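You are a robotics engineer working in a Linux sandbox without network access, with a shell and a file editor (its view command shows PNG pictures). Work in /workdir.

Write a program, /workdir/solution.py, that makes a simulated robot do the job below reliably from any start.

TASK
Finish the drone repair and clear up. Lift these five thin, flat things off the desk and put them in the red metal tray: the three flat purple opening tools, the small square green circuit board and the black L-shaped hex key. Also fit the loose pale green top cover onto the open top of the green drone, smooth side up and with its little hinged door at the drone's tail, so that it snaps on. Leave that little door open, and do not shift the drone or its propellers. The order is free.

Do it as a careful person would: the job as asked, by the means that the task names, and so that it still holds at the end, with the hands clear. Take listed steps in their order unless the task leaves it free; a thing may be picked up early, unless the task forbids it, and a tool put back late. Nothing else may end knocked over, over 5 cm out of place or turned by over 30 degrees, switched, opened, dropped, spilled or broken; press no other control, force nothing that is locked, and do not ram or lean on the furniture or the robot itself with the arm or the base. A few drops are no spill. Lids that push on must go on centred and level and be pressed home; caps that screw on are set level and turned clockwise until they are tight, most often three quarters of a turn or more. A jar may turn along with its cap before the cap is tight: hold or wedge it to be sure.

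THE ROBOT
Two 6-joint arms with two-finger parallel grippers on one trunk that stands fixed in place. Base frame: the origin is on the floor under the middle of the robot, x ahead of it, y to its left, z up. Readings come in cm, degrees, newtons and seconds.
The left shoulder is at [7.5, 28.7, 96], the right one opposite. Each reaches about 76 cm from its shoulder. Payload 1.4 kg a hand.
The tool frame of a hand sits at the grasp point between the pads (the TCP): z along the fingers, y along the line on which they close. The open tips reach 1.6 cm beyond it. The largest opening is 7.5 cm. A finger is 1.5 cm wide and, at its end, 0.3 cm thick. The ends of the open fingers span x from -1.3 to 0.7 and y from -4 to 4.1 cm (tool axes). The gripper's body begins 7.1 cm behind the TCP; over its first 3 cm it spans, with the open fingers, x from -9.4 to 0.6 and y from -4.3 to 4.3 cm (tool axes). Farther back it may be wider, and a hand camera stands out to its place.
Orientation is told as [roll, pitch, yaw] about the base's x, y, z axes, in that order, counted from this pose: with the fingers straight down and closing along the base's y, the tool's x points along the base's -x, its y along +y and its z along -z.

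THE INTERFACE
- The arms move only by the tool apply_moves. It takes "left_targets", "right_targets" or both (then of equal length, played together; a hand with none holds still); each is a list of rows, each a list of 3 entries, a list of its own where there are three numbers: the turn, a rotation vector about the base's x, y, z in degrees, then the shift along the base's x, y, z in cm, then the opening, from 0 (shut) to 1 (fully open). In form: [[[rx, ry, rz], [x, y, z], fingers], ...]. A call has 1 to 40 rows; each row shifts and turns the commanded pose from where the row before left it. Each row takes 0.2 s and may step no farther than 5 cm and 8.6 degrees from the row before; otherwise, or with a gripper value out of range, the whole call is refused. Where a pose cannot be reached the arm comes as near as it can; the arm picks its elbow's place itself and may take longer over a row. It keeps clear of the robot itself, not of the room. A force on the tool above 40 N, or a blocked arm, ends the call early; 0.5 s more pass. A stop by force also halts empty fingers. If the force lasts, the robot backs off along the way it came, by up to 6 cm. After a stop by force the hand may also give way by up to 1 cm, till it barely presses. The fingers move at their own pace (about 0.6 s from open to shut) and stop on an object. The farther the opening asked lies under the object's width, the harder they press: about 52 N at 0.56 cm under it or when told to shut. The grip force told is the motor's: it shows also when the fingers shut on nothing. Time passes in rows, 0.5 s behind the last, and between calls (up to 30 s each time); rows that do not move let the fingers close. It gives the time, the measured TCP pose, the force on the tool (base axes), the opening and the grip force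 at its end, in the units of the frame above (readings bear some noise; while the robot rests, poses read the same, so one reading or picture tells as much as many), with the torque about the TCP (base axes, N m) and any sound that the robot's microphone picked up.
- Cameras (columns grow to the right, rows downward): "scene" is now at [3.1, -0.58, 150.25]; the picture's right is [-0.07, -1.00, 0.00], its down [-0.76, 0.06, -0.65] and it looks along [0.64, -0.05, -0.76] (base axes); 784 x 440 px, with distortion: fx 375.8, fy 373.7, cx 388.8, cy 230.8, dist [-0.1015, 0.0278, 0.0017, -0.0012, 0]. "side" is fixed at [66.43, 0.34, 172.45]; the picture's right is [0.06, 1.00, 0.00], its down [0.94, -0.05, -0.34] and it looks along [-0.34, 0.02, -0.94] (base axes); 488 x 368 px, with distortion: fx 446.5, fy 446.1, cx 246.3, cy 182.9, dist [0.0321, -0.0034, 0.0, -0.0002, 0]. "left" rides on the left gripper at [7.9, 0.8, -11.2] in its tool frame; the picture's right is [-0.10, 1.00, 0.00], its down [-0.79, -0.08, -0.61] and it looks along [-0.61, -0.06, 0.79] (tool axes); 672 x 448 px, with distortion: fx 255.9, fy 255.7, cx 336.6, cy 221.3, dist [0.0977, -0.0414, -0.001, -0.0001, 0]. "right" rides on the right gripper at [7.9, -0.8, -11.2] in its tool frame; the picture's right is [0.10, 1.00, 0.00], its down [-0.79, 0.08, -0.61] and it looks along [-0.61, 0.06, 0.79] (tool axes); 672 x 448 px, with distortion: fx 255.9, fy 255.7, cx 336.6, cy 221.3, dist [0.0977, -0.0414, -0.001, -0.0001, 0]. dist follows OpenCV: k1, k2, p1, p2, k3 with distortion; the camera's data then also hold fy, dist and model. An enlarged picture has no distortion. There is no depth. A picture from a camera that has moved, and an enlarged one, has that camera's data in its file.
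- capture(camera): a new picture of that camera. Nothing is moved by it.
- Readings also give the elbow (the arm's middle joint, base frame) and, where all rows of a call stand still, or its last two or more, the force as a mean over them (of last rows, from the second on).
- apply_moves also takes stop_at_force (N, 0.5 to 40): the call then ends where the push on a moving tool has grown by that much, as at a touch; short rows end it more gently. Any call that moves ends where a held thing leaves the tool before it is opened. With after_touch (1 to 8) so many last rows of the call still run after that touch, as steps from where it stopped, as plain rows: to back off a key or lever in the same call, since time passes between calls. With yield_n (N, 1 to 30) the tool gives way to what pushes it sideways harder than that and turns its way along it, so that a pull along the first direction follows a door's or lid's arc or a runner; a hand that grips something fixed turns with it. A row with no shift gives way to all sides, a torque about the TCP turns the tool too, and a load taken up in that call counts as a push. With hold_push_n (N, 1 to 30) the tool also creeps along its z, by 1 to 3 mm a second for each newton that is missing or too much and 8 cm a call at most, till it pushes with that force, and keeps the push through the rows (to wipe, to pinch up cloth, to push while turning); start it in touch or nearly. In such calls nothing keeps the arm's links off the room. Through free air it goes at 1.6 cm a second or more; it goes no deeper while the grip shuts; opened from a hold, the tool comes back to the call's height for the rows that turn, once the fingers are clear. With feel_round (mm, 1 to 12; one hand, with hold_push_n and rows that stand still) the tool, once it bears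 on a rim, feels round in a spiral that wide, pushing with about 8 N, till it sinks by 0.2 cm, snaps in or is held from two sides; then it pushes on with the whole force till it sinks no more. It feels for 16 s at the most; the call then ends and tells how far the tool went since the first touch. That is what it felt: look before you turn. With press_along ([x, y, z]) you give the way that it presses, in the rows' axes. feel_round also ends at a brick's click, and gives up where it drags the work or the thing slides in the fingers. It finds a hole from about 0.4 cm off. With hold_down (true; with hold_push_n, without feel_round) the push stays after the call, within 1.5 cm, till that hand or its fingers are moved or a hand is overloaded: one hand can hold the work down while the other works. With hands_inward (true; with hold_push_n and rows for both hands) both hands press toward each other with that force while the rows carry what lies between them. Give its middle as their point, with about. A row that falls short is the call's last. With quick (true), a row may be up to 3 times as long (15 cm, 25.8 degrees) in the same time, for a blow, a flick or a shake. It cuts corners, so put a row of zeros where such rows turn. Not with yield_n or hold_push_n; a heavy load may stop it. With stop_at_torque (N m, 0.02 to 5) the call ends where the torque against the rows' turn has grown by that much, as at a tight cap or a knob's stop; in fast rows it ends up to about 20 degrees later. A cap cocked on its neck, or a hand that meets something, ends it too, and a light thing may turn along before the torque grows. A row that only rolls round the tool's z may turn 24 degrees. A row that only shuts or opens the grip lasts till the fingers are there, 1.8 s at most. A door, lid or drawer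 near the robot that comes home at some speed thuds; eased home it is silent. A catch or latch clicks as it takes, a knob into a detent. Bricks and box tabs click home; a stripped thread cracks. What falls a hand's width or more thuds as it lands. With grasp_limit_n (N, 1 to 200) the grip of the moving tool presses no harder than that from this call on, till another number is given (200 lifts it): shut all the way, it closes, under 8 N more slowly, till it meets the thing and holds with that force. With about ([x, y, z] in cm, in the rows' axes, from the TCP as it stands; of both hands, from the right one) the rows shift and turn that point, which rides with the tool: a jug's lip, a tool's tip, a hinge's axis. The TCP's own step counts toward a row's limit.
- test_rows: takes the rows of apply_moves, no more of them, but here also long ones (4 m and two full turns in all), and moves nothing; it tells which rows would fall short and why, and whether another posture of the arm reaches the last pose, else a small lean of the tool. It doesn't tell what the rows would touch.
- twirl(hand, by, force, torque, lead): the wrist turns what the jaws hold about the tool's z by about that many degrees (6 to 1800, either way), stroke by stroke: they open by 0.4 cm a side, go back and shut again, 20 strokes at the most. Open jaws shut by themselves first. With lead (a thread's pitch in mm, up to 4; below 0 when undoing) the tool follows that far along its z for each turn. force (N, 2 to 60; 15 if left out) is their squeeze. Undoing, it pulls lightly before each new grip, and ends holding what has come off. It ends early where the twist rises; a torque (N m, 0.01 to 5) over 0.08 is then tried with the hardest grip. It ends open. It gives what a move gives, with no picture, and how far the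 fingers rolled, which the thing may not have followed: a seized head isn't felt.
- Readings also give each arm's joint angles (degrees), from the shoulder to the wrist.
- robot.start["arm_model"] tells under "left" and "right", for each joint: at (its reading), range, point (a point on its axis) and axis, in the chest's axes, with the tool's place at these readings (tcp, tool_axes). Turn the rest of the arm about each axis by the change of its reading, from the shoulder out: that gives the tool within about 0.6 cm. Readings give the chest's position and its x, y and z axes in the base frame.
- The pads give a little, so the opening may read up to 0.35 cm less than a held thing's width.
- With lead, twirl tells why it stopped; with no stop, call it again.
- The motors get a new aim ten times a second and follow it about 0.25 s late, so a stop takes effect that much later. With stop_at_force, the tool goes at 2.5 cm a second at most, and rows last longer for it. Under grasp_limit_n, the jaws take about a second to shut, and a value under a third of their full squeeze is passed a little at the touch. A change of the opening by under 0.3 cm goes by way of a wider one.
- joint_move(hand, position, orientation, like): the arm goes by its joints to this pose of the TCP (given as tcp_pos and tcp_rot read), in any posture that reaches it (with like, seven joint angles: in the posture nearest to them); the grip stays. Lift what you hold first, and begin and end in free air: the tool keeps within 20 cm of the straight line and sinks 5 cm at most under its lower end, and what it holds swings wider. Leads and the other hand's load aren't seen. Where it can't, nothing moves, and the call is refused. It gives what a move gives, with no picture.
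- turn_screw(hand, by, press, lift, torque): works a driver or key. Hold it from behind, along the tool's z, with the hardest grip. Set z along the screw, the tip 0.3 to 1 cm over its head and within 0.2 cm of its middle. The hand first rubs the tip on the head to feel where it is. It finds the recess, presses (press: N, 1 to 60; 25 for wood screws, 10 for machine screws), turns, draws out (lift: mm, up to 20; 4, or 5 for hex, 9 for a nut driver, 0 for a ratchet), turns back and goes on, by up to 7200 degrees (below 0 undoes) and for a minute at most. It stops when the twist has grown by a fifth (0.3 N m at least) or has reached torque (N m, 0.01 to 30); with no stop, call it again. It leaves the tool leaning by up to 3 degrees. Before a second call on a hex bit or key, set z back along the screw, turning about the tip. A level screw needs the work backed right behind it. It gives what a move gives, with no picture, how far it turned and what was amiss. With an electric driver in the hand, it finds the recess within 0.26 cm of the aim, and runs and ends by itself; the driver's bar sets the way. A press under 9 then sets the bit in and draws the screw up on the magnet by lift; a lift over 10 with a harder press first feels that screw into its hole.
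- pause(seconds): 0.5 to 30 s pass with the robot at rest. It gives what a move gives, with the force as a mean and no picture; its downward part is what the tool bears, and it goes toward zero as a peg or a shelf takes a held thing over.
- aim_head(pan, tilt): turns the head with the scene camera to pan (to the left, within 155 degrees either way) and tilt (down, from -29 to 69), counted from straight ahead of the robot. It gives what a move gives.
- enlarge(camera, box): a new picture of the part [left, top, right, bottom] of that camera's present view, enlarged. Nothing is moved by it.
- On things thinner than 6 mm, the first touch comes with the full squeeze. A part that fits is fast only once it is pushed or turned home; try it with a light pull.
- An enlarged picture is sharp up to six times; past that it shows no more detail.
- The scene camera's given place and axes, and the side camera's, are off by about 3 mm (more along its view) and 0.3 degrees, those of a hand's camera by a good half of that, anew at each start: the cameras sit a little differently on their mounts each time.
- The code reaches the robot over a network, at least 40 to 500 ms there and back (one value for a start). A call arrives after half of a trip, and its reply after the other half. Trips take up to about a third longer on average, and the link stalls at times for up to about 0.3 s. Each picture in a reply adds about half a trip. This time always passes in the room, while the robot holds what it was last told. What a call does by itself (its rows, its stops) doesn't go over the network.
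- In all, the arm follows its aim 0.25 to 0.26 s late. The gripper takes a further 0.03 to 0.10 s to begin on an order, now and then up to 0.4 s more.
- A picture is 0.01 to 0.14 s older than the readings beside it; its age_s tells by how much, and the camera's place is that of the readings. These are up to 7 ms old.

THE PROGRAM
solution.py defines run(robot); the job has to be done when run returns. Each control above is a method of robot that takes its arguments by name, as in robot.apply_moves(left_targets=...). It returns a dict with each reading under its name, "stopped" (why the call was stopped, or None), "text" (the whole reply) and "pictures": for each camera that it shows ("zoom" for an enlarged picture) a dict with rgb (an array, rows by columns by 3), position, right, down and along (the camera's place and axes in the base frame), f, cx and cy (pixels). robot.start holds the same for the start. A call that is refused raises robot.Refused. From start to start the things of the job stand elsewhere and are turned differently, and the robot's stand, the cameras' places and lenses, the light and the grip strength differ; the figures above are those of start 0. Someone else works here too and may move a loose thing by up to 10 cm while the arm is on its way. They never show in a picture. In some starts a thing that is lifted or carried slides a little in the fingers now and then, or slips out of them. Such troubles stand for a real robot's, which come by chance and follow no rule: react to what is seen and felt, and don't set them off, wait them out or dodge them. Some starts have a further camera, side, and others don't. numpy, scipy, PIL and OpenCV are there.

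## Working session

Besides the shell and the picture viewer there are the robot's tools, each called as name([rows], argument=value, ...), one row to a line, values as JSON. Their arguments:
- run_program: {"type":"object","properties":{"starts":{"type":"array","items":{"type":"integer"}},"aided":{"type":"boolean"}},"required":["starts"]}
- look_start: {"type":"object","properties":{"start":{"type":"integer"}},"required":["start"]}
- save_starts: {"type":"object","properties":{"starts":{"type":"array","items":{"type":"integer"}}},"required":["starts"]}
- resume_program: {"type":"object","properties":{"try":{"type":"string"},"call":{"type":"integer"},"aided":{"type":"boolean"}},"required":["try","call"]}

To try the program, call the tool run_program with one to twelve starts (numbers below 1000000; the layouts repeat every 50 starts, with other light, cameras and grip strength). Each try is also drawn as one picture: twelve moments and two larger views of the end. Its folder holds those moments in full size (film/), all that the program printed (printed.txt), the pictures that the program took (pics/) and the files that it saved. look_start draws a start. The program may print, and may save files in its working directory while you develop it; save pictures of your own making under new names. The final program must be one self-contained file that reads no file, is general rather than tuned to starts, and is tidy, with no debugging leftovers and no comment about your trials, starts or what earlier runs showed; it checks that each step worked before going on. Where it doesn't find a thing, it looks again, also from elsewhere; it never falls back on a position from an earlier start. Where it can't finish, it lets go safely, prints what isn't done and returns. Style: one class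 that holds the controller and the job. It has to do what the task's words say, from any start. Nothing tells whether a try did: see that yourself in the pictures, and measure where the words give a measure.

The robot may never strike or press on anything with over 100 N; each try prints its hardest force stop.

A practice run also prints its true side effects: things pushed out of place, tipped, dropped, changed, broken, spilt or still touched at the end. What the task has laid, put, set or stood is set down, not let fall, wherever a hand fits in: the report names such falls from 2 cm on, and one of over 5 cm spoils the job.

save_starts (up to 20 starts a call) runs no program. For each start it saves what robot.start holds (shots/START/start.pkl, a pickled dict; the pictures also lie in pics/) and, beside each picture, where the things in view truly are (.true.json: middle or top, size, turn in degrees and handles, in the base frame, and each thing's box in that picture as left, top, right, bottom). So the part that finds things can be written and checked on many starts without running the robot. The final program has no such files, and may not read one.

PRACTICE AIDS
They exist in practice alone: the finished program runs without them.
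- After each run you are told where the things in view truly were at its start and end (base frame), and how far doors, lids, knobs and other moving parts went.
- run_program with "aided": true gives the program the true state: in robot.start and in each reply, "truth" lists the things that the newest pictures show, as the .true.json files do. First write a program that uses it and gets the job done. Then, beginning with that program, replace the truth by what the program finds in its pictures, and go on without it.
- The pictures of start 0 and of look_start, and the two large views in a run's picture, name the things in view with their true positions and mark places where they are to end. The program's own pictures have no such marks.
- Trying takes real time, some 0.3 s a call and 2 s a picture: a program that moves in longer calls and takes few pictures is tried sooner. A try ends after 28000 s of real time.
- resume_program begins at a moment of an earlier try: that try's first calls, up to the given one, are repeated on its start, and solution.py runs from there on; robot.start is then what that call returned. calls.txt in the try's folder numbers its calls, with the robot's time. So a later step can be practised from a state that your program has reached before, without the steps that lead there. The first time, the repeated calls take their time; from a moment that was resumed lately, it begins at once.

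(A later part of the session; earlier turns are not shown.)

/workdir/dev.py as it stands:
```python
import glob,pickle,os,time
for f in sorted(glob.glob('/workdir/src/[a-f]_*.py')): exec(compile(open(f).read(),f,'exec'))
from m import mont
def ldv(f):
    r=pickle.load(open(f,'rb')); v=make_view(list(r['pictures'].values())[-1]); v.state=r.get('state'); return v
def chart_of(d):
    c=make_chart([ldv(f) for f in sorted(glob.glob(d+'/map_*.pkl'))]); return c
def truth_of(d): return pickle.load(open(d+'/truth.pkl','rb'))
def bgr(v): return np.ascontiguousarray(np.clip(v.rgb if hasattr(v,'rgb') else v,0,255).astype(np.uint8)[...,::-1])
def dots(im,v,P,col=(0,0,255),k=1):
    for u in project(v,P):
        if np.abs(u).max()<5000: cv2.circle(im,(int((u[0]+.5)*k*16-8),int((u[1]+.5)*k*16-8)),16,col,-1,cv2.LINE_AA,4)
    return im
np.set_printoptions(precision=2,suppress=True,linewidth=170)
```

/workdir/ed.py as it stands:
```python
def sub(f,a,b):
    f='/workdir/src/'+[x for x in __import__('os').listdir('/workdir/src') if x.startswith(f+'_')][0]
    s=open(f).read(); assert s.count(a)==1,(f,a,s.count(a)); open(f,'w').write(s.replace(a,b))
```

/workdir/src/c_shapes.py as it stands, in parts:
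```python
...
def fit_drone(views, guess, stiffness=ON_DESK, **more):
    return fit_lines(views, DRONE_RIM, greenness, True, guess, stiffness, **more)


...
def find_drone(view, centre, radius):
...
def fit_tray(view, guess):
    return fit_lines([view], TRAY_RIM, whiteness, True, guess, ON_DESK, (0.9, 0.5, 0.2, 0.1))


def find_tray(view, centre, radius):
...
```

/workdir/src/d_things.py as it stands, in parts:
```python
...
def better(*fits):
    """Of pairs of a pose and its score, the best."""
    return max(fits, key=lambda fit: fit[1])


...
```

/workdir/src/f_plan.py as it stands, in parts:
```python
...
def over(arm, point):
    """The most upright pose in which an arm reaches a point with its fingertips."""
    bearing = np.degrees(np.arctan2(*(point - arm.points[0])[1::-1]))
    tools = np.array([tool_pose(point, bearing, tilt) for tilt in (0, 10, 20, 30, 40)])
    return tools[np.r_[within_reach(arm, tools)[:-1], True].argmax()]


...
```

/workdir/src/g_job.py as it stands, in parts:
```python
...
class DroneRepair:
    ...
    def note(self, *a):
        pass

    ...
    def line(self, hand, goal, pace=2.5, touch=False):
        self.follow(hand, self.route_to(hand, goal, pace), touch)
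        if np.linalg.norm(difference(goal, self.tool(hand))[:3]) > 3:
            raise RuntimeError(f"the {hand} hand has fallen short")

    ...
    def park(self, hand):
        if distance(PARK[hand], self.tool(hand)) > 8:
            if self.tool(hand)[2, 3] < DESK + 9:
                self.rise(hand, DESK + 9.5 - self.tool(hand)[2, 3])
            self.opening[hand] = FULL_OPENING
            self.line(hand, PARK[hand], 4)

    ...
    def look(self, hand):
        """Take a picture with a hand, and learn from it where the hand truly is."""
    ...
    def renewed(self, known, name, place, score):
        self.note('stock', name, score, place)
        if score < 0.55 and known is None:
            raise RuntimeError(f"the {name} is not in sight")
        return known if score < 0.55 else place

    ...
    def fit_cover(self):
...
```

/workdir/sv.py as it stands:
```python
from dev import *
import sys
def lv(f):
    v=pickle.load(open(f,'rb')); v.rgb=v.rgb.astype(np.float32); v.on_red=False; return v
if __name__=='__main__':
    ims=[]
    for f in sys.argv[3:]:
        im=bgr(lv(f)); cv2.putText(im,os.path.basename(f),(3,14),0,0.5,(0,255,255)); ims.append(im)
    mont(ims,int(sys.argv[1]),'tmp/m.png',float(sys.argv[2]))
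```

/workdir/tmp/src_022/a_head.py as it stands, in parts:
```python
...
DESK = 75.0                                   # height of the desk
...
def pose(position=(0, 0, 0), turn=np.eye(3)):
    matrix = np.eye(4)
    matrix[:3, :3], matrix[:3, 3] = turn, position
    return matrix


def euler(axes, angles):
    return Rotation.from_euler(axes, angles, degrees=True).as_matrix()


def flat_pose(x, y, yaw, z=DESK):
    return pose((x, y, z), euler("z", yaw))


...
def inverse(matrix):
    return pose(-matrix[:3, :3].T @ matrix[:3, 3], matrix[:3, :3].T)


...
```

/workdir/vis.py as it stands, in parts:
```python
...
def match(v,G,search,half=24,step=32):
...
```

View /workdir/tmp/m.png

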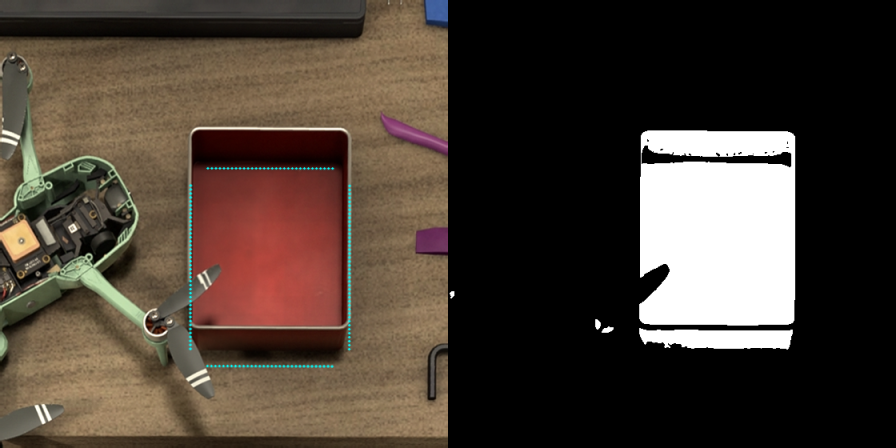

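```bash
cd /workdir && python3 - <<'E'
from ed import sub
sub('c','''    found, share = fit_tray(view, guess)
    return found, share * (score > 0.3)
''','''    found, share = fit_tray(view, guess)
    if share < 0.8:                                        # shadows along its walls can pass for the rim
        found, share = better(*[fit_tray(view, pose((x, y, 0)) @ guess) for x in (-2.4, -1.2, 0, 1.2, 2.4) for y in (-1.2, 0, 1.2)])
    return found, share * (score > 0.3)
''')
sub('d','''def better(*fits):
    """Of pairs of a pose and its score, the best."""
    return max(fits, key=lambda fit: fit[1])


''','')
sub('c','''def find_line(''','''def better(*fits):
    """Of pairs of a pose and its score, the best."""
    return max(fits, key=lambda fit: fit[1])


def find_line(''')
sub('c',"return max((fit_drone([view], guess @ flat_pose(0, 0, yaw, 0)) for yaw in (0, -3, 3, 180)), key=lambda fit: fit[1])","return better(*[fit_drone([view], guess @ flat_pose(0, 0, yaw, 0)) for yaw in (0, -3, 3, 180)])")
sub('g','''        self.tray = self.renewed(self.tray, "tray", *find_tray(self.chart, (47, 0), 32))
        self.drone = self.renewed(self.drone, "drone", *find_drone(self.chart, (47, 15), 32))
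''','''        self.tray = self.find_large("tray", find_tray, "right", 0)
        if not self.cover_placed:
            self.drone = self.find_large("drone", find_drone, "left", 15)
''')
sub('g','''    def renewed(self, known, name, place, score):
        self.note('stock', name, score, place)
        if score < 0.55 and known is None:
            raise RuntimeError(f"the {name} is not in sight")
        return known if score < 0.55 else place
''','''    def find_large(self, name, finder, hand, middle):
        """Find the tray or the drone on the map or, failing that, with a hand high above the desk."""
        place, score = finder(self.chart, (47, middle), 32)
        for point in (place[:3, 3], (42, middle, DESK), (52, middle, DESK)):
            if score < 0.55:
                self.line(hand, over(self.arms[hand], np.add(point, (0, 0, 14))), 3.5)
                place, score = finder(self.look(hand), point, 20)
        self.note('stock', name, score, place)
        if score < 0.55:
            raise RuntimeError(f"the {name} is not in sight")
        self.park(hand)
        return place
''')
E
for s in 17 19; do awk '/plan cover/{p=1} p' runs/023_start$s/log.txt | grep -v "stock tray" | cut -c1-118 | head -52; echo; done
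```

```text
 368 L38 plan cover left SLIDE 47.65 26.24 76.29 h-88 t-0 s0 by [3.  5.2 0. ]
 376 L39 spot cover 0.87 [47.40 24.92 74.90 | -0.3 0.2 -88.1]
 382 L40 spot cover 0.90 [47.41 24.93 74.92 | -0.4 -0.1 -87.9]
 395 L40 drag [3.  5.2 0. ] [3.2  5.11 0.  ] 47.77 26.28 76.51 h-88 t-0 s0 -> 50.98 31.38 76.55 h-88 t0 s1 lag [-1.1  
 398 L41 spot cover 0.91 [50.16 29.58 74.94 | -0.3 -0.3 -88.6]
 398 L41 plan cover left 50.52 31.04 75.22 h-89 t30 s0 op7.2 cost 2.4/6.4 -> 39.79 9.72 78.46 h-83 t32 s-2
 403 L42 spot cover 0.86 [50.14 29.57 74.96 | -0.5 -0.1 -88.6]
 412 L43 spot cover 0.71 [50.11 29.78 75.04 | 0.1 -0.7 -88.6]
 420 L43 touch cover [50.72 32.07 76.64 | 179.5 30.0 91.6]
 422 L43 shut cover 5.30 [50.60 32.03 76.63 | 179.8 30.6 92.1]
 422 L44 hold cover 0.71 [0.05 -0.10 -0.08 | -0.1 -1.0 -1.0]
 426 L45 hold cover 0.72 [0.25 -0.05 0.12 | -1.0 -1.9 -0.9]
 433 L46 hold cover 0.71 [-0.05 0.07 0.08 | 1.1 -0.5 0.8]
 433 L46 arms 0.60
 441 L47 hold cover 0.70 [-0.12 -0.10 -0.10 | -0.4 1.6 -0.4]
 441 L47 arms 0.66
 447 L47 down 0.40 False [-0.1  -0.03  0.46]
 448 L47 down 0.15 False [ 0.06 -0.12  0.34]
 450 L47 down -0.10 False [0.01 0.07 0.3 ]
 451 L47 down -0.35 False [0.2  0.04 0.22]
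 460 L48 seated 0.78 False [0.39 0.27 -0.03 | 1.7 -1.7 1.3]
 471 L48 down -0.10 False [-0.09 -0.1   0.23]
 473 L48 down -0.35 False [-0.1 -0.1  0.2]
 474 L48 down -0.60 False [ 0.   -0.12  0.22]
 476 L48 down -0.85 False [-0.11 -0.06  0.18]
 478 L48 down -1.10 False [-0.01 -0.11  0.15]
 480 L48 down -1.35 False [-0.07 -0.06  0.13]
 482 L48 down -1.60 False [-0.1  -0.06  0.12]
 485 L49 seated 0.78 False [0.34 0.27 -0.08 | 1.7 -1.8 1.4]
 485 L49 SETBACK the cover has not snapped on
 494 L49 stock drone 0.30 [32.20 6.91 75.00 | -0.0 -0.0 -159.2]
 494 L49 stock cover 0.63 [39.80 7.99 78.33 | 0.0 -0.0 -79.0]
 512 L50 seated 0.74 False [0.34 0.28 -0.10 | 1.7 -1.6 1.7]
 525 L50 down -0.10 False [0.13 0.13 0.24]
 527 L50 down -0.35 False [0.16 0.08 0.2 ]
 528 L50 down -0.60 False [0.08 0.16 0.19]
 530 L50 down -0.85 False [0.16 0.08 0.21]
 532 L50 down -1.10 False [0.05 0.18 0.19]
 534 L50 down -1.35 False [0.12 0.09 0.16]
 536 L50 down -1.60 False [0.15 0.07 0.15]
 540 L51 seated 0.77 False [0.28 0.23 -0.14 | 1.8 -1.4 1.7]
 540 L51 plan cover left 39.92 9.50 78.55 h-79 t30 s0
 546 L52 spot cover 0.70 [39.76 8.01 78.19 | -2.2 -5.3 -81.5]
 546 L52 plan cover left 39.95 9.50 78.41 h-82 t30 s0
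 550 L53 spot cover 0.65 [39.79 7.93 78.13 | -0.9 -5.4 -81.7]
 560 L54 spot cover 0.65 [39.71 8.10 78.23 | 0.4 -5.8 -81.9]
 566 L54 touch cover [39.50 10.36 79.65 | -179.6 29.7 98.5]
 568 L54 shut cover 5.33 [39.53 10.39 79.60 | -179.8 29.7 98.6]
 568 L55 hold cover 0.75 [0.14 -0.06 0.17 | 0.7 -2.8 -0.0]
 572 L56 hold cover 0.77 [0.08 -0.02 0.12 | 0.4 -1.1 -0.1]
 597 L58 drone 0.92 [39.60 9.21 74.89 | -0.3 0.1 -83.8]
 597 L58 plan cover left 50.48 31.24 75.27 h-89 t30 s0 op7.2 cost 4.4/8.4 -> 39.90 9.68 78.39 h-83 t32 s-2

 318 L38 plan cover left 42.71 26.89 75.22 h-88 t30 s0 op7.2 cost 2.4/6.4 -> 45.43 12.14 78.42 h-1 t32 s-1
 325 L39 spot cover 0.95 [42.33 25.39 74.94 | -0.7 -0.2 -88.0]
 332 L40 spot cover 0.71 [42.31 25.56 75.02 | 0.1 -0.8 -87.9]
 336 L40 touch cover [42.66 27.87 76.47 | -179.8 30.3 92.5]
 339 L40 shut cover 5.27 [42.69 27.91 76.46 | -179.9 30.7 92.7]
 339 L41 hold cover 0.60 [-0.24 -0.24 0.02 | -0.7 -2.9 -0.6]
 342 L42 hold cover 0.73 [0.01 0.02 0.25 | -1.1 -2.2 0.0]
 349 L43 hold cover 0.67 [-0.07 -0.07 -0.09 | -1.0 -0.1 -1.1]
 349 L43 arms 0.75
 356 L44 hold cover 0.76 [0.04 0.06 0.11 | 1.1 -0.9 1.0]
 356 L44 arms 0.80
 362 L44 down 0.40 False [ 0.03 -0.07  0.54]
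 363 L44 down 0.15 False [ 0.14 -0.09  0.42]
 364 L44 down -0.10 False [ 0.22 -0.05  0.28]
 365 L44 down -0.35 False [ 0.16 -0.25  0.22]
 372 L45 seated 0.72 False [1.14 0.33 -1.37 | -0.1 0.2 1.8]
 372 L45 SETBACK the cover has not snapped on
 381 L45 stock drone 0.19 [47.01 4.24 75.00 | 0.0 0.0 -75.7]
 381 L45 stock cover 0.54 [46.90 11.67 78.33 | -0.1 -0.0 -0.7]
 394 L46 search cover 0.00 [42.73 11.86 78.33 | -0.0 -0.0 106.1]
 401 L47 search cover 0.10 [52.19 12.55 75.00 | 0.0 -0.0 -176.0]
 411 L48 search cover 0.08 [42.01 12.84 78.33 | 0.0 -0.0 120.5]
 418 L49 search cover 0.11 [49.28 10.35 78.33 | 0.0 0.0 56.0]
 424 L50 search cover 0.00 [59.84 25.81 78.33 | 0.0 0.0 0.0]
 433 L51 search cover 0.00 [59.84 25.81 78.33 | 0.0 0.0 0.0]
 444 L52 search cover 0.40 [44.65 12.42 78.33 | -0.0 0.0 -173.4]
 450 L53 search cover 0.48 [46.78 12.04 78.33 | 0.0 -0.0 -0.9]
 459 L54 search cover 0.18 [47.16 12.14 78.33 | 0.0 0.0 -12.5]
 471 L55 search cover 0.00 [59.84 25.81 78.33 | 0.0 0.0 0.0]
 477 L56 search cover 0.00 [59.84 25.81 78.33 | 0.0 0.0 0.0]
 486 L57 search cover 0.00 [59.84 25.81 78.33 | 0.0 0.0 0.0]
 496 L58 search cover 0.00 [47.61 19.46 78.33 | -0.0 0.0 119.3]
 502 L59 search cover 0.00 [41.63 21.87 78.33 | -0.0 -0.0 -165.0]
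 511 L60 search cover 0.00 [59.48 26.53 78.33 | -0.0 0.0 -16.3]
 511 L60 SETBACK the cover is nowhere to be seen
 520 L60 stock drone 0.19 [47.01 4.23 75.00 | 0.0 -0.0 -75.7]
 520 L60 stock cover 0.56 [46.89 11.67 78.33 | -0.1 0.0 -0.7]
 534 L61 seated 0.78 False [0.10 -0.01 0.00 | -1.6 2.1 1.1]
 545 L61 down -0.10 False [-0.12 -0.03  0.06]
 547 L61 down -0.35 False [0.26 0.01 0.09]
 548 L61 down -0.60 False [ 0.2  -0.14 -0.05]
 549 L61 EVENT snap None 46.70 11.57 79.32 h-24 t0 s-0
 549 L61 down -0.85 True [ 0.17 -0.15 -0.12]
 552 L62 seated 0.81 True [0.15 -0.05 0.00 | 0.1 -0.3 0.2]
```

```bash
cd /workdir && cat > t26.py <<'E'
from sv import *
import re
SEAT = pose((1.02, -0.08, 3.33), euler("xyz", (-1.2, -2.4, -0.2)))
def f(T): return '%5.2f %5.2f %5.2f %4.1f %4.1f'%(*T[:3,3],*Rotation.from_matrix(T[:3,:3]).as_euler('xyz',degrees=True)[1:])
for d in sorted(glob.glob('runs/022*')+glob.glob('runs/023*')):
    for l in open(d+'/log.txt'):
        m=re.match(r' *\d+ L(\d+) seated \S+ (\w+)',l)
        if not m: continue
        v=lv(f'{d}/l{int(m[1]):02d}.v'); seat=v.drone@SEAT; out=[]
        for k in (0.1,0.4):
            P,q=better(*[fit_cover([v], seat @ pose((s, 0, 0)), np.array([0.01,0.01,k,0.02,0.02,0.002])) for s in (0,-0.5,0.5)]); out.append('%.2f '%q+f(inverse(seat)@P))
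        print(d[5:],m[1],m[2][0],' | '.join(out))
E
python3 t26.py; grep -h "plan cover\|down" runs/023_start21/log.txt runs/023_start18/log.txt runs/022_start14/log.txt | cut -c1-110
```

```text
022_start1 44 T 0.80  0.01  0.14 -0.12  0.8 -0.2 | 0.81  0.01  0.14 -0.09  0.5 -0.2
022_start12 54 F 0.77  0.25 -0.04 -0.05  2.3  1.0 | 0.77  0.25 -0.04 -0.05  2.3  1.0
022_start12 55 T 0.76  0.29 -0.05 -0.00 -0.4  0.8 | 0.74  0.29 -0.05 -0.00 -0.3  0.8
022_start13 52 T 0.78  0.02 -0.06  0.12 -1.3  0.2 | 0.78  0.02 -0.06  0.10 -1.3  0.2
022_start14 41 F 0.80 -0.04 -0.07  0.09  0.1 -0.5 | 0.80 -0.03 -0.07  0.05  0.2 -0.5
022_start14 42 T 0.78  0.02 -0.09  0.04 -0.5  0.0 | 0.78  0.02 -0.08  0.03 -0.5 -0.0
022_start15 45 T 0.81  0.13 -0.07  0.00 -1.4 -0.3 | 0.81  0.13 -0.06 -0.01 -1.4 -0.3
022_start4 49 F 0.72 -0.01  0.07  0.18 -0.3  0.8 | 0.72 -0.02  0.07  0.11  0.1  0.7
022_start4 50 T 0.70  0.02  0.09  0.14 -1.7  1.0 | 0.65  0.01  0.09  0.02 -0.5  0.9
023_start12 68 T 0.80  0.20 -0.14  0.04 -0.4  0.3 | 0.82  0.20 -0.14  0.03 -0.4  0.3
023_start17 48 F 0.78  0.38  0.27 -0.07 -1.7  1.3 | 0.78  0.39  0.27 -0.03 -1.7  1.3
023_start17 49 F 0.80  0.33  0.27 -0.10 -2.0  1.4 | 0.78  0.34  0.27 -0.06 -2.2  1.4
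023_start17 50 F 0.74  0.34  0.28 -0.11 -1.8  1.7 | 0.75  0.34  0.28 -0.06 -1.7  1.7
023_start17 51 F 0.77  0.28  0.23 -0.13 -1.4  1.7 | 0.78  0.28  0.23 -0.08 -1.3  1.7
023_start17 65 T 0.84  0.05  0.28  0.13 -0.9  1.4 | 0.84  0.04  0.29  0.08 -0.6  1.6
023_start18 51 T 0.65  0.13 -0.07  0.03  0.6 -0.4 | 0.66  0.13 -0.08  0.02  0.6 -0.5
023_start19 45 F 0.75  1.14  0.33 -1.38  0.4  1.8 | 0.38  0.81  0.27 -0.13 -4.8  0.6
023_start19 61 F 0.76  0.10 -0.01  0.00  2.2  1.1 | 0.78  0.10 -0.01  0.00  2.2  1.1
023_start19 62 T 0.81  0.15 -0.05 -0.03 -0.2  0.2 | 0.81  0.15 -0.05 -0.03 -0.2  0.2
023_start21 44 F 0.64  0.11  0.27 -0.08  3.0  0.4 | 0.62  0.11  0.27 -0.06  2.9  0.5
023_start21 45 T 0.58  0.18  0.24 -0.12  0.7  0.4 | 0.58  0.19  0.24 -0.09  0.7  0.4
 391 L37 plan cover left 52.28 32.08 75.22 h-88 t30 s0 op7.2 cost 2.4/6.4 -> 51.64 12.88 78.45 h24 t32 s-1
 441 L43 down 0.40 False [-0.1  -0.11  0.34]
 442 L43 down 0.15 False [ 0.04 -0.03  0.33]
 444 L43 down -0.10 False [ 0.17 -0.09  0.23]
 445 L43 down -0.35 False [ 0.07 -0.29  0.22]
 466 L44 down -0.10 False [ 0.19 -0.11  0.37]
 467 L44 down -0.35 False [ 0.05 -0.28  0.32]
 469 L44 down -0.60 True [ 0.18 -0.11  0.32]
 331 L41 plan cover left SLIDE 47.42 31.64 76.29 h-87 t-0 s0 by [-3.06  2.57  0.  ]
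 359 L44 plan cover left 45.00 34.03 75.00 h91 t-0 s0 op7.2 cost 1.0/5.0 -> 42.86 14.32 78.27 h-85 t-2 s-0
 405 L50 down 0.40 False [0.16 0.26 0.32]
 406 L50 down 0.15 False [ 0.   -0.02  0.18]
 407 L50 down -0.10 True [ 0.03  0.04 -0.05]
 305 L34 plan cover left 47.81 27.19 75.01 h92 t-0 s0 op7.2 cost 1.0/5.0 -> 43.44 10.00 78.28 h44 t-2 s2
 350 L40 down 0.40 False [ 0.05 -0.15  0.21]
 351 L40 down 0.15 False [-0.04 -0.06  0.19]
 352 L40 down -0.10 False [ 0.03 -0.04 -0.03]
 354 L40 down -0.35 False [ 0.05 -0.05 -0.25]
 355 L40 down -0.60 False [ 0.05 -0.07 -0.28]
 356 L40 down -0.85 False [ 0.05 -0.05 -0.29]
 378 L41 down -0.10 True [ 0.08 -0.08  0.35]
```

```bash
cd /workdir && ls && wc -l src/*.py
```

```text
__pycache__
base.py
base2.py
dev.py
ed.py
fitm.py
geo.py
kin.py
lst.py
m.py
mk.sh
mont.py
pics
refit.py
runs
shots
sm.py
solution.py
src
start0
sv.py
t1.py
t10.py
t11.py
t12.py
t13.py
t14.py
t15.py
t16.py
t17.py
t18.py
t19.py
t2.py
t20.py
t21.py
t22.py
t23.py
t24.py
t25.py
t26.py
t3.py
t4.py
t5.py
t6.py
t7.py
t8.py
t9.py
tmp
vis.py
x1.py
x10.py
x11.py
x2.py
x3.py
x4.py
x5.py
x6.py
x7.py
x8.py
x9.py
xbase.py
xdbg.py
zv.py
   83 src/a_head.py
  140 src/b_cam.py
  218 src/c_shapes.py
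   89 src/d_things.py
   84 src/e_arm.py
  238 src/f_plan.py
  599 src/g_job.py
 1451 total
```

```bash
cd /workdir && cat src/g_job.py | head -520
```

```text
# ---------------------------------------------------------------- the job

PLAY = np.array([0.23, 0.8, 0.45, 0.27, 0.26, 0.33])       # how far friction lets each joint trail
PARK = {"left": pose((20, 47, 100), DOWN), "right": pose((20, -47, 100), DOWN)}
SEAT = pose((1.02, -0.08, 3.33), euler("xyz", (-1.2, -2.4, -0.2)))     # of the cover on the drone
PRESS = 1.3                                                # how far the fingertips aim below what they rest on
RELEASE = 0.8                                              # how much the fingers open to let go
TRIES = 6


class DroneRepair:
    """Drives the two arms and does the job. A step that fails raises RuntimeError and is tried anew."""

    def __init__(self, robot):
        self.robot = robot
        self.state = robot.start
        self.models = {hand: make_arm(robot.start, hand) for hand in PARK}     # as the readings have them
        self.arms = dict(self.models)                          # as the cameras have them
        self.sightings = {hand: [] for hand in PARK}
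        self.error = {hand: np.zeros(6) for hand in PARK}      # what the arms above leave unexplained
        self.lag = {hand: np.zeros(6) for hand in PARK}        # commanded less read joint angles
        self.gain = {}                                         # of the hands' cameras
        self.opening = {hand: FULL_OPENING for hand in PARK}
        self.held = None                                       # hand, name, width, and hold: its pose in the tool frame
        self.chart = self.edge = self.clutter = self.drone = self.tray = None
        self.loose = {}                                        # poses of the things still to move
        self.homes = {}                                        # where each last lay on the desk
        self.holds = {name: [] for name in THINGS}             # how the hands have taken hold of each so far
        self.stowed = {}                                       # poses in the tray's frame
        self.snapped = False                                   # the cover was heard to snap on
        self.seated = False                                    # and was seen in its place
        self.failures = dict.fromkeys(THINGS, 0)

    def note(self, *a):
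        pass

    # ------------------------------------------------------------ moving

    def ask(self, control, **arguments):
        reply = getattr(self.robot, control)(**arguments)
        for sound in re.findall("snap|pop", str(reply.get("heard"))):
            self.snapped = sound == "snap"
        return reply

    def reading(self, hand):
        return pose(self.state[hand + "_tcp_pos"], euler("xyz", self.state[hand + "_tcp_rot"]) @ DOWN)

    def joints(self, hand):
        model = self.models[hand]
        return solve(model, self.reading(hand), np.array(self.state[hand + "_joint angles"])[model.used], -30)[0][0]

    def tool(self, hand):
        return nudged(forward(self.arms[hand], self.joints(hand))[0][0], self.error[hand])

    def width(self, hand):
        return self.state[hand + "_grip_width"]

    def send(self, hand, poses, **options):
        """Shift the commanded pose by the steps between some poses."""
        rows = []
        for before, after in zip(poses, poses[1:]):
            step = difference(after, before)
            count = max(1, int(np.ceil(max(np.linalg.norm(step[:3]) / 4.9, np.linalg.norm(step[3:]) / 8.4))))
            rows += [[(step[3:] / count).tolist(), (step[:3] / count).tolist(), self.opening[hand] / FULL_OPENING]] * count
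        for first in range(0, len(rows), 40):
            self.state = self.ask("apply_moves", **{hand + "_targets": rows[first:first + 40]}, **options)
            if self.state["stopped"]:
                self.lag[hand] = np.zeros(6)
                if "left the tool" in self.state["stopped"]:
                    self.held = None
                raise RuntimeError(f"the {hand} arm {self.state['stopped']}")

    def follow(self, hand, path, touch=False):
        """Run through rows of joint angles, leading each joint by as much as it trails."""
        start, lag = self.joints(hand), self.lag[hand]
        commands, reached = [start + lag], start
        for joints in path:
            moving = np.abs(joints - reached) > 0.06
            lag = np.where(moving, np.sign(joints - reached) * PLAY, lag)
            reached = np.where(moving, joints, reached)
            commands.append(reached + lag)
        self.send(hand, forward(self.models[hand], np.array(commands))[0])
        end = self.joints(hand)
        trailing = commands[-1] - end
        free = np.where(np.abs(end - start) > 3 * PLAY, lag, trailing.clip(-1.3 * PLAY, 1.3 * PLAY))
        self.lag[hand] = trailing if touch else free

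    def route_to(self, hand, goal, pace):
        return route(self.arms[hand], self.joints(hand), nudged(goal, -self.error[hand]), pace)

    def line(self, hand, goal, pace=2.5, touch=False):
        self.follow(hand, self.route_to(hand, goal, pace), touch)
        if np.linalg.norm(difference(goal, self.tool(hand))[:3]) > 3:
            raise RuntimeError(f"the {hand} hand has fallen short")

    def settle(self, hand, goal, tolerance=0.1):
        for _ in range(3):
            self.line(hand, goal, 1.0)
            if distance(goal, self.tool(hand)) < tolerance:
                break

    def lower(self, hand, goal, height):
        """Line up over a pose, then sink to a height above it."""
        above = raised(goal, max(self.tool(hand)[2, 3] - goal[2, 3], height))
        if np.linalg.norm(difference(above, self.tool(hand))) > 0.3:
            self.line(hand, above)
        self.settle(hand, raised(goal, height), 0.15)

    def drag(self, hand, shift):
        """Move along the desk, keeping up the push on it. Gives how far the hand went."""
        start = self.tool(hand)[:3, 3]
        command, done = forward(self.models[hand], self.joints(hand) + self.lag[hand])[0][0], np.zeros(3)
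        for _ in range(3):
            rest = shift - done
            if rest @ shift < 0.4 * np.linalg.norm(shift):
                break
            self.send(hand, [pose(share * rest) for share in np.linspace(0, 1, 3 + int(1.5 * np.linalg.norm(rest)))])
            command, done = pose(rest) @ command, (self.tool(hand)[:3, 3] - start) * (1, 1, 0)
        self.lag[hand] = solve(self.models[hand], command, self.joints(hand), -30)[0][0] - self.joints(hand)
        return done

    def rise(self, hand, height):
        self.line(hand, raised(self.tool(hand), height), 1.5)

    def travel(self, hand, goal):
        """Move to a pose, or as far above it as it takes to pass over all that is on the way."""
        self.park("left" if hand == "right" else "right")
        if not self.sightings[hand]:
            self.line(hand, raised(goal, DESK + 11 - goal[2, 3]), 3.5)
            self.look(hand)
        points = gripper_points(self.width(hand), max(self.width(hand), self.opening[hand]))
        if self.held:
            points = np.r_[points, apply(self.held.hold, THINGS[self.held.name].body)]
        ceiling = np.maximum(ceilings(self.relief(), [1.1])[0], DESK + 1.5)
        tools = forward(self.arms[hand], self.route_to(hand, goal, 1.0))[0]
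        places = carried([nudged(tool, self.error[hand]) for tool in tools], points)
        level = (tools[:, 2, 3] + self.error[hand][2] + (ceiling[cells_of(places)] - places[..., 2]).max(1)).max()
        for _ in range(2):
            if level > self.tool(hand)[2, 3] + 0.3:
                self.rise(hand, level - self.tool(hand)[2, 3])
        if level > self.tool(hand)[2, 3] + 0.9:
            raise RuntimeError(f"the {hand} hand does not get high enough")
        self.line(hand, raised(goal, max(0, level - goal[2, 3])), 2.5 if self.held else 3.5)

    def park(self, hand):
        if distance(PARK[hand], self.tool(hand)) > 8:
            if self.tool(hand)[2, 3] < DESK + 9:
                self.rise(hand, DESK + 9.5 - self.tool(hand)[2, 3])
            self.opening[hand] = FULL_OPENING
            self.line(hand, PARK[hand], 4)

    def grip(self, hand, opening, **options):
        self.opening[hand] = float(np.clip(opening, 0, FULL_OPENING))
        self.send(hand, [np.eye(4)] * 2, **options)

    # ------------------------------------------------------------ looking

    def picture(self, camera):
        return make_view(self.ask("capture", camera=camera)["pictures"][camera])

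    def survey(self):
        """Map the desk with the head camera."""
        for hand in PARK:
            self.park(hand)
        self.state = self.ask("aim_head", pan=0, tilt=58)
        whole, tiles = self.picture("scene"), []
        for span, middle in product(((25, 48), (46, 72)), (-41, -14, 14, 41)):
            pixels = project(whole, [(x, middle + side, DESK) for x in span for side in (-15, 15)])
            pixels = pixels.clip(0, whole.rgb.shape[1::-1])
            box = [int(value) for value in (*pixels.min(0), *pixels.max(0))]
            tiles.append(make_view(self.ask("enlarge", camera="scene", box=box)["pictures"]["zoom"]))
        self.chart = make_chart(tiles)
        self.edge, self.clutter = study_desk(self.chart)
        depths = MAP_CORNER[0] - MAP_CELL * np.arange(MAP_SHAPE[0]) - self.edge
        self.chart.hidden[(depths < -3) | (depths > 31)] = 1   # off the desk, or out of reach

    def look(self, hand):
        """Take a picture with a hand, and learn from it where the hand truly is."""
        for stride in (32, 20):
            view = self.picture(hand)
            mount = inverse(self.reading(hand)) @ view.pose
            view.pose = self.tool(hand) @ mount
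            found = locate(view, self.chart, stride)
            if found:
                view.pose, self.gain[hand] = found
                tool, joints = view.pose @ inverse(mount), self.joints(hand)
                self.sightings[hand].append((joints, tool))
                self.arms[hand] = calibrated(self.models[hand], self.sightings[hand])
                self.error[hand] = difference(tool, forward(self.arms[hand], joints)[0][0])
                break
            self.note('UNLOCATED', stride)
            self.state = self.ask("pause", seconds=1)
        if not self.sightings[hand]:
            raise RuntimeError(f"the {hand} camera does not recognise the desk")
        view.rgb *= self.gain[hand]
        return hiding(view, gripper_solids(self.tool(hand), self.width(hand)))

    def without_others(self, view, name):
        """The view with the other flat things blanked out, so that none is taken for this one."""
        places = {**self.loose, **{other: self.tray @ place for other, place in self.stowed.items()}}
        return hiding(view, [apply(raised(place, height), THINGS[other].body * 1.05)
                             for other, place in places.items() if other not in (name, "cover") for height in (0, 0.4)])

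    def spot(self, hand, name):
        """Find a loose thing afresh with the hand that hovers over it. Gives how far off it was."""
        view, expected = self.without_others(self.look(hand), name), self.loose[name]
        place, score = fit_thing(name, view, expected)
        if score < 0.7:
            other = find_thing(name, outside_tray(view, self.tray), expected[:3, 3], 17, expected[2, 3] - DESK)
            place, score = other if other[1] > max(score + 0.1, 0.7) else (place, score)
        self.note('spot', name, score, place)
        if score < 0.55:
            raise RuntimeError(f"the {name} is no longer where it was")
        self.loose[name] = place
        return np.linalg.norm(apply(place, THINGS[name].body) - apply(expected, THINGS[name].body), axis=1).max()

    def check_hold(self):
        """Look at the thing in the hand, and note how it lies in the fingers."""
        held = self.held
        view, tool = self.look(held.hand), self.tool(held.hand)
        if self.width(held.hand) < max(0.12, held.width - 0.7):
            raise RuntimeError(f"the {held.name} has slipped")
        alone = view if held.name == "cover" else self.without_others(view, held.name)
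        place, score = fit_thing(held.name, alone, tool @ held.hold)
        if score < 0.5:
            slips = [pose((along, 0, 0), euler("y", droop)) for along in (-0.8, 0, 0.8) for droop in (-10, 0, 10)]
            fits = [fit_thing(held.name, alone, tool @ slip @ held.hold) for slip in slips]
            place, score = better((place, score), *[fit for fit in fits if fit[1] > score + 0.2])
        self.note('hold', held.name, score, inverse(tool @ held.hold) @ place)
        if score > (0.4 if held.name == "cover" else 0.6):
            held.hold = inverse(tool) @ place
        elif held.name == "cover":
            raise RuntimeError("the cover is not seen in the fingers")
        return view

    def missing(self):
        return [name for name in THINGS if name not in self.stowed and not (name == "cover" and self.seated)]

    def find_on_desk(self, name, view, centres, radius):
        """The best match for a thing outside the tray; the cover may also lie on the drone."""
        view = self.without_others(outside_tray(view, self.tray), name)
        if name == "cover":
            fit = find_cover(view, self.drone[:3, 3], 14, SEAT[2, 3]) if self.holds[name] else (None, 0)
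        else:
            view, fit = hiding(view, [apply(self.drone, slab((-6, 7), (-3, 3), (1, 3.5), 2))]), (None, 0)
        for centre in centres:
            if fit[1] < 0.8:
                fit = better(fit, find_thing(name, view, centre, radius))
        return fit

    def take_stock(self):
        """Find the tray, the drone and whatever is still to be moved."""
        self.survey()
        self.tray = self.find_large("tray", find_tray, "right", 0)
        if not self.cover_placed:
            self.drone = self.find_large("drone", find_drone, "left", 15)
        self.loose = {}
        areas = {name: [(49, 22), (49, -24)][::1 if name == "cover" else -1] for name in self.missing()}
        fits = {name: self.find_on_desk(name, self.chart, areas[name], 33) for name in areas}
        for name in sorted(fits, key=lambda name: -fits[name][1]):
            place, score = fits[name]
            if score > 0.65 and any(distance(flat_pose(*place[:2, 3], 0), flat_pose(*other[:2, 3], 0)) < 4
                                    for other in self.loose.values()):
                place, score = self.find_on_desk(name, self.chart, areas[name], 33)
            self.note('stock', name, score, place)
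            if score > (0.55 if name == "cover" else 0.65):
                self.loose[name] = place

    def find_large(self, name, finder, hand, middle):
        """Find the tray or the drone on the map or, failing that, with a hand high above the desk."""
        place, score = finder(self.chart, (47, middle), 32)
        for point in (place[:3, 3], (42, middle, DESK), (52, middle, DESK)):
            if score < 0.55:
                self.line(hand, over(self.arms[hand], np.add(point, (0, 0, 14))), 3.5)
                place, score = finder(self.look(hand), point, 20)
        self.note('stock', name, score, place)
        if score < 0.55:
            raise RuntimeError(f"the {name} is not in sight")
        self.park(hand)
        return place

    def search(self, name):
        """Look with the hands for a thing that the head does not see: in the tray, then along the desk."""
        points = [self.tray[:3, 3]] + [np.array([47, y, DESK]) for y in (-20, 20, -38, 38)]
        for point, turn in product(points, (0, -70, 70)):
            hand = "right" if point[1] < 10 else "left"
            goal = nudged(over(self.arms[hand], point + (0, 0, 7)), np.r_[np.zeros(5), turn])
            if not solve(self.arms[hand], goal)[1][0]:
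                continue
            self.opening[hand] = FULL_OPENING
            self.travel(hand, goal)
            view = self.look(hand)
            place, score = self.find_on_desk(name, view, [point], 18)
            self.note('search', name, score, place)
            if score > 0.6:
                self.loose[name] = place
                return
            if name != "cover" and self.seen_in_tray(name, view):
                return
        raise RuntimeError(f"the {name} is nowhere to be seen")

    def seen_in_tray(self, name, view, expected=None):
        """Whether the view shows a thing in the tray; if so, it counts as stowed."""
        view, level = inside_tray(view, self.tray), TRAY_FLOOR + self.pile().max() / 2
        place, score = (None, 0) if expected is None else fit_thing(name, view, laid_flat(expected, DESK + level))
        if score < 0.5:
            place, score = better((place, score), find_thing(name, view, self.tray[:3, 3], 9, level))
        self.note('in tray', name, score, place if expected is None else inverse(expected) @ place)
        if score > (0.5 if expected is None else 0.35) and in_tray(self.tray, place[:3, 3]):
            self.stowed[name] = inverse(self.tray) @ place
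        return name in self.stowed

    def relief(self, without=None, body=True):
        """The heights of all that stands on the desk."""
        things = [relief_of(apply(raised(place, THINGS[name].height), THINGS[name].body * (1, 1, 0.4)), 0.3)
                  for name, place in self.loose.items() if name != without]
        walls = relief_of(np.vstack(tray_walls(self.tray)), 0.2)
        return np.max([self.clutter, drone_relief(self.drone, body), walls, *things], 0)

    def pile(self):
        """The heights of what lies in the tray."""
        pile = np.zeros_like(self.clutter)
        for name, place in self.stowed.items():
            body = apply(self.tray @ place, THINGS[name].body)
            body[:, 2] = DESK + pile[cells_of(body)].max() + THINGS[name].height
            pile = np.maximum(pile, relief_of(body, 0.4))
        return pile

    # ------------------------------------------------------------ picking up

    def pinches(self, hand, name, place):
        levels = ceilings(self.relief(name, body=on_desk(place)))
        return pinch_options(name, place, self.arms[hand], levels, self.edge, self.holds[name])

    def plan_for_tray(self, hand, name, place):
        """The pinch that also lets the thing be laid in the tray most easily."""
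        options, costs, best = self.pinches(hand, name, place), {}, None
        if not options:
            return None
        levels, pile, berths = ceilings(self.relief(name)), self.pile(), berths_in(self.tray, self.arms[hand])
        for option in options[:40]:
            if best and option.cost + 0.9 > best.total:
                break
            if option.width not in costs:
                costs[option.width] = tightness(room(levels, berths, gripper_points(option.width, option.width + RELEASE)))
            usable = np.isfinite(costs[option.width])
            cost, option.end = best_berth(name, option.hold, berths[usable],
                                          costs[option.width][usable], self.tray, levels, pile)
            option.total = option.cost + cost
            if option.total < (best.total if best else np.inf):
                best = option
        return best

    def plan_for_drone(self, hand, name, place):
        """The pinch that also lets the cover be set on the drone most easily."""
        options = self.pinches(hand, name, place)
        if not options or not on_desk(place):
            return options[0] if options else None
        if room(ceilings(self.relief(name)), [place], THINGS[name].body)[0] < 0.4:
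            return None
        levels, width = ceilings(self.relief(name, body=False)), options[0].width
        ends = np.array([self.drone @ SEAT @ inverse(option.hold) for option in options])
        costs = 2 * tightness(room(levels, ends, gripper_points(width, width + RELEASE))) + [option.cost for option in options]
        costs[~within_reach(self.arms[hand], ends)] = np.inf
        return changed(options[costs.argmin()], end=ends[costs.argmin()], total=costs.min()) if costs.min() < np.inf else None

    def plan(self, name):
        """How to pinch a thing or, where it is hemmed in, how to slide it; with the nearer hand if that can."""
        place, planner = self.loose[name], self.plan_for_drone if name == "cover" else self.plan_for_tray
        for hand in ("left", "right") if name == "cover" or place[1, 3] > 20 else ("right", "left"):
            plan = planner(hand, name, place)
            if not plan and on_desk(place):
                slides = list(slide_options(name, place, self.arms[hand], self.relief(name), self.edge, self.holds[name]))
                freeing = (slide for slide in slides if planner(hand, name, pose(slide.shift) @ place))
                plan = next(chain(freeing, slides), None)
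            if plan:
                self.note('plan', name, hand, plan)
                return changed(plan, hand=hand, place=place)
        raise RuntimeError(f"there is no way to get at the {name}")

    def aim(self, name, plan):
        """The plan's tool pose, moved in the desk's plane to where the thing is now seen."""
        moved = self.loose[name] @ inverse(plan.place)
        goal = apply(moved, plan.tool[:3, 3] - (0, 0, TIP))
        return pose((*goal[:2], plan.tool[2, 3]), euler("z", yaw_of(moved)) @ plan.tool[:3, :3])

    def fetch(self, name):
        """Pick a thing up, first drawing it into the open if need be. Gives the plan that was used."""
        for _ in range(8):
            plan = self.plan(name)
            hand = plan.hand
            self.opening[hand] = FULL_OPENING
            self.travel(hand, raised(plan.tool, HOVER))
            if self.spot(hand, name) > 0.8:
                continue
            self.grip(hand, plan.opening)
            self.lower(hand, self.aim(name, plan), 2.0)
            if self.spot(hand, name) > 0.8:
                self.rise(hand, HOVER - 2.0)
                continue
            goal = self.aim(name, plan)
            self.holds[name].append(plan.hold)
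            self.settle(hand, raised(goal, 1.0))
            self.line(hand, raised(goal, -PRESS if on_desk(self.loose[name]) else 0.1), 0.5, touch=True)
            if plan.shift is None:
                self.pinch(name, plan)
                return plan
            self.loose[name] = pose(self.drag(hand, plan.shift)) @ self.loose[name]
            self.rise(hand, HOVER)
            self.grip(hand, FULL_OPENING)
            self.spot(hand, name)
        raise RuntimeError(f"the {name} could not be brought within the fingers")

    def pinch(self, name, plan):
        hand = plan.hand
        self.note('touch', name, self.tool(hand))
        self.grip(hand, 0, grasp_limit_n=25)
        self.note('shut', name, self.width(hand), self.tool(hand))
        if not max(0.12, plan.width - 0.7) < self.width(hand) < plan.width + 0.6:
            self.grip(hand, plan.opening)
            raise RuntimeError(f"the fingers missed the {name}")
        hold = plan.hold.copy()                                # the fingers centre and align what they close on
        hold[[0, 2], 3] = (inverse(self.tool(hand)) @ self.aim(name, plan) @ hold)[[0, 2], 3]
        place = self.loose.pop(name)
        if on_desk(place):
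            self.homes[name] = place
        self.held = SimpleNamespace(hand=hand, name=name, width=plan.width, hold=hold)
        self.check_hold()
        if place[0, 3] < self.edge + 4:                        # away from the desk's edge before it goes up
            self.travel(hand, pose((3, 0, 1.8)) @ self.tool(hand))
        self.rise(hand, max(0.5, plan.tool[2, 3] + HOVER - self.tool(hand)[2, 3]))
        self.check_hold()

    def release(self):
        hand, self.held = self.held.hand, None
        self.grip(hand, self.width(hand) + RELEASE)
        self.rise(hand, HOVER)
        self.grip(hand, FULL_OPENING)

    def put_back(self):
        """Lay the thing in the hand where it last lay on the desk."""
        hand, name = self.held.hand, self.held.name
        if self.width(hand) > 0.12 and name in self.homes and not (name == "cover" and self.snapped):
            goal = self.homes[name] @ inverse(self.held.hold)
            self.travel(hand, raised(goal, 2))
            self.look(hand)
            self.lower(hand, goal, 0.2)
            self.loose[name] = self.homes[name]
        self.release()

    # ------------------------------------------------------------ the tray

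    def stow(self, name):
        plan = self.fetch(name)
        hand = plan.hand
        self.travel(hand, raised(plan.end, HOVER - 0.4))
        self.check_tray()
        berths = berths_in(self.tray, self.arms[hand], heading_of(plan.end, 90) - 90 + np.array([-8, 0, 8]), 0.6)
        levels = ceilings(self.relief())
        costs = tightness(room(levels, berths, gripper_points(plan.width, plan.width + RELEASE)))
        cost, goal = best_berth(name, self.held.hold, berths, costs, self.tray, levels, self.pile())
        self.note('berth', cost, goal)
        if cost == np.inf:
            raise RuntimeError(f"the {name} does not fit into the tray as it is held")
        self.lower(hand, goal, 2.0)
        self.check_tray()
        self.lower(hand, goal, 0.2)
        place = self.tool(hand) @ self.held.hold
        self.release()
        if not self.seen_in_tray(name, self.look(hand), place):
            raise RuntimeError(f"the {name} is not seen in the tray")

    def check_tray(self):
        tray, score = fit_tray(self.check_hold(), self.tray)
        self.note('tray', score, inverse(self.tray) @ tray)
        if score < 0.4:
            raise RuntimeError("the tray is no longer where it was")
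        self.tray = tray

    # ------------------------------------------------------------ the cover

    def fit_cover(self):
        if not on_desk(self.loose["cover"]):
            if self.press_cover("left"):
                return
            self.fetch("cover")
            self.put_back()
        self.inspect_drone("left")
        hand, seat = self.fetch("cover").hand, self.drone @ SEAT
        self.travel(hand, raised(seat @ inverse(self.held.hold), 3))
        for height in (1.3, 0.7):
            view = self.check_hold()
            shown = arms_shown(hiding(view, [apply(self.tool(hand) @ self.held.hold, THINGS["cover"].body)]), self.drone)
            self.note('arms', shown)
            if shown < 0.4:
                raise RuntimeError("the drone is no longer where it was")
            self.lower(hand, seat @ inverse(self.held.hold), height)
        self.push_home(hand, seat @ inverse(self.held.hold), 0.4, 0.45)
        self.release()
        if not self.press_cover(hand):
            raise RuntimeError("the cover has not snapped on")

    def inspect_drone(self, hand):
        self.opening[hand] = FULL_OPENING
        self.travel(hand, over(self.arms[hand], self.drone[:3, 3] + (0, 0, 9)))
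        drone, score = fit_drone([self.look(hand)], self.drone, NEARLY_LEVEL)
        self.note('drone', score, drone)
        if score < 0.5:
            raise RuntimeError("the drone is no longer where it was")
        self.drone = drone

    def push_home(self, hand, goal, start, most):
        """Sink little by little until the cover snaps, or the hand is held up by so much."""
        for height in np.arange(start, -0.5 - most, -0.25):
            self.line(hand, raised(goal, height), 0.4, touch=True)
            self.note('down', height, self.snapped, difference(self.tool(hand), goal)[:3] @ self.drone[:3, :3])
            if self.snapped or self.tool(hand)[2, 3] - goal[2, 3] - height > most:
                break
```

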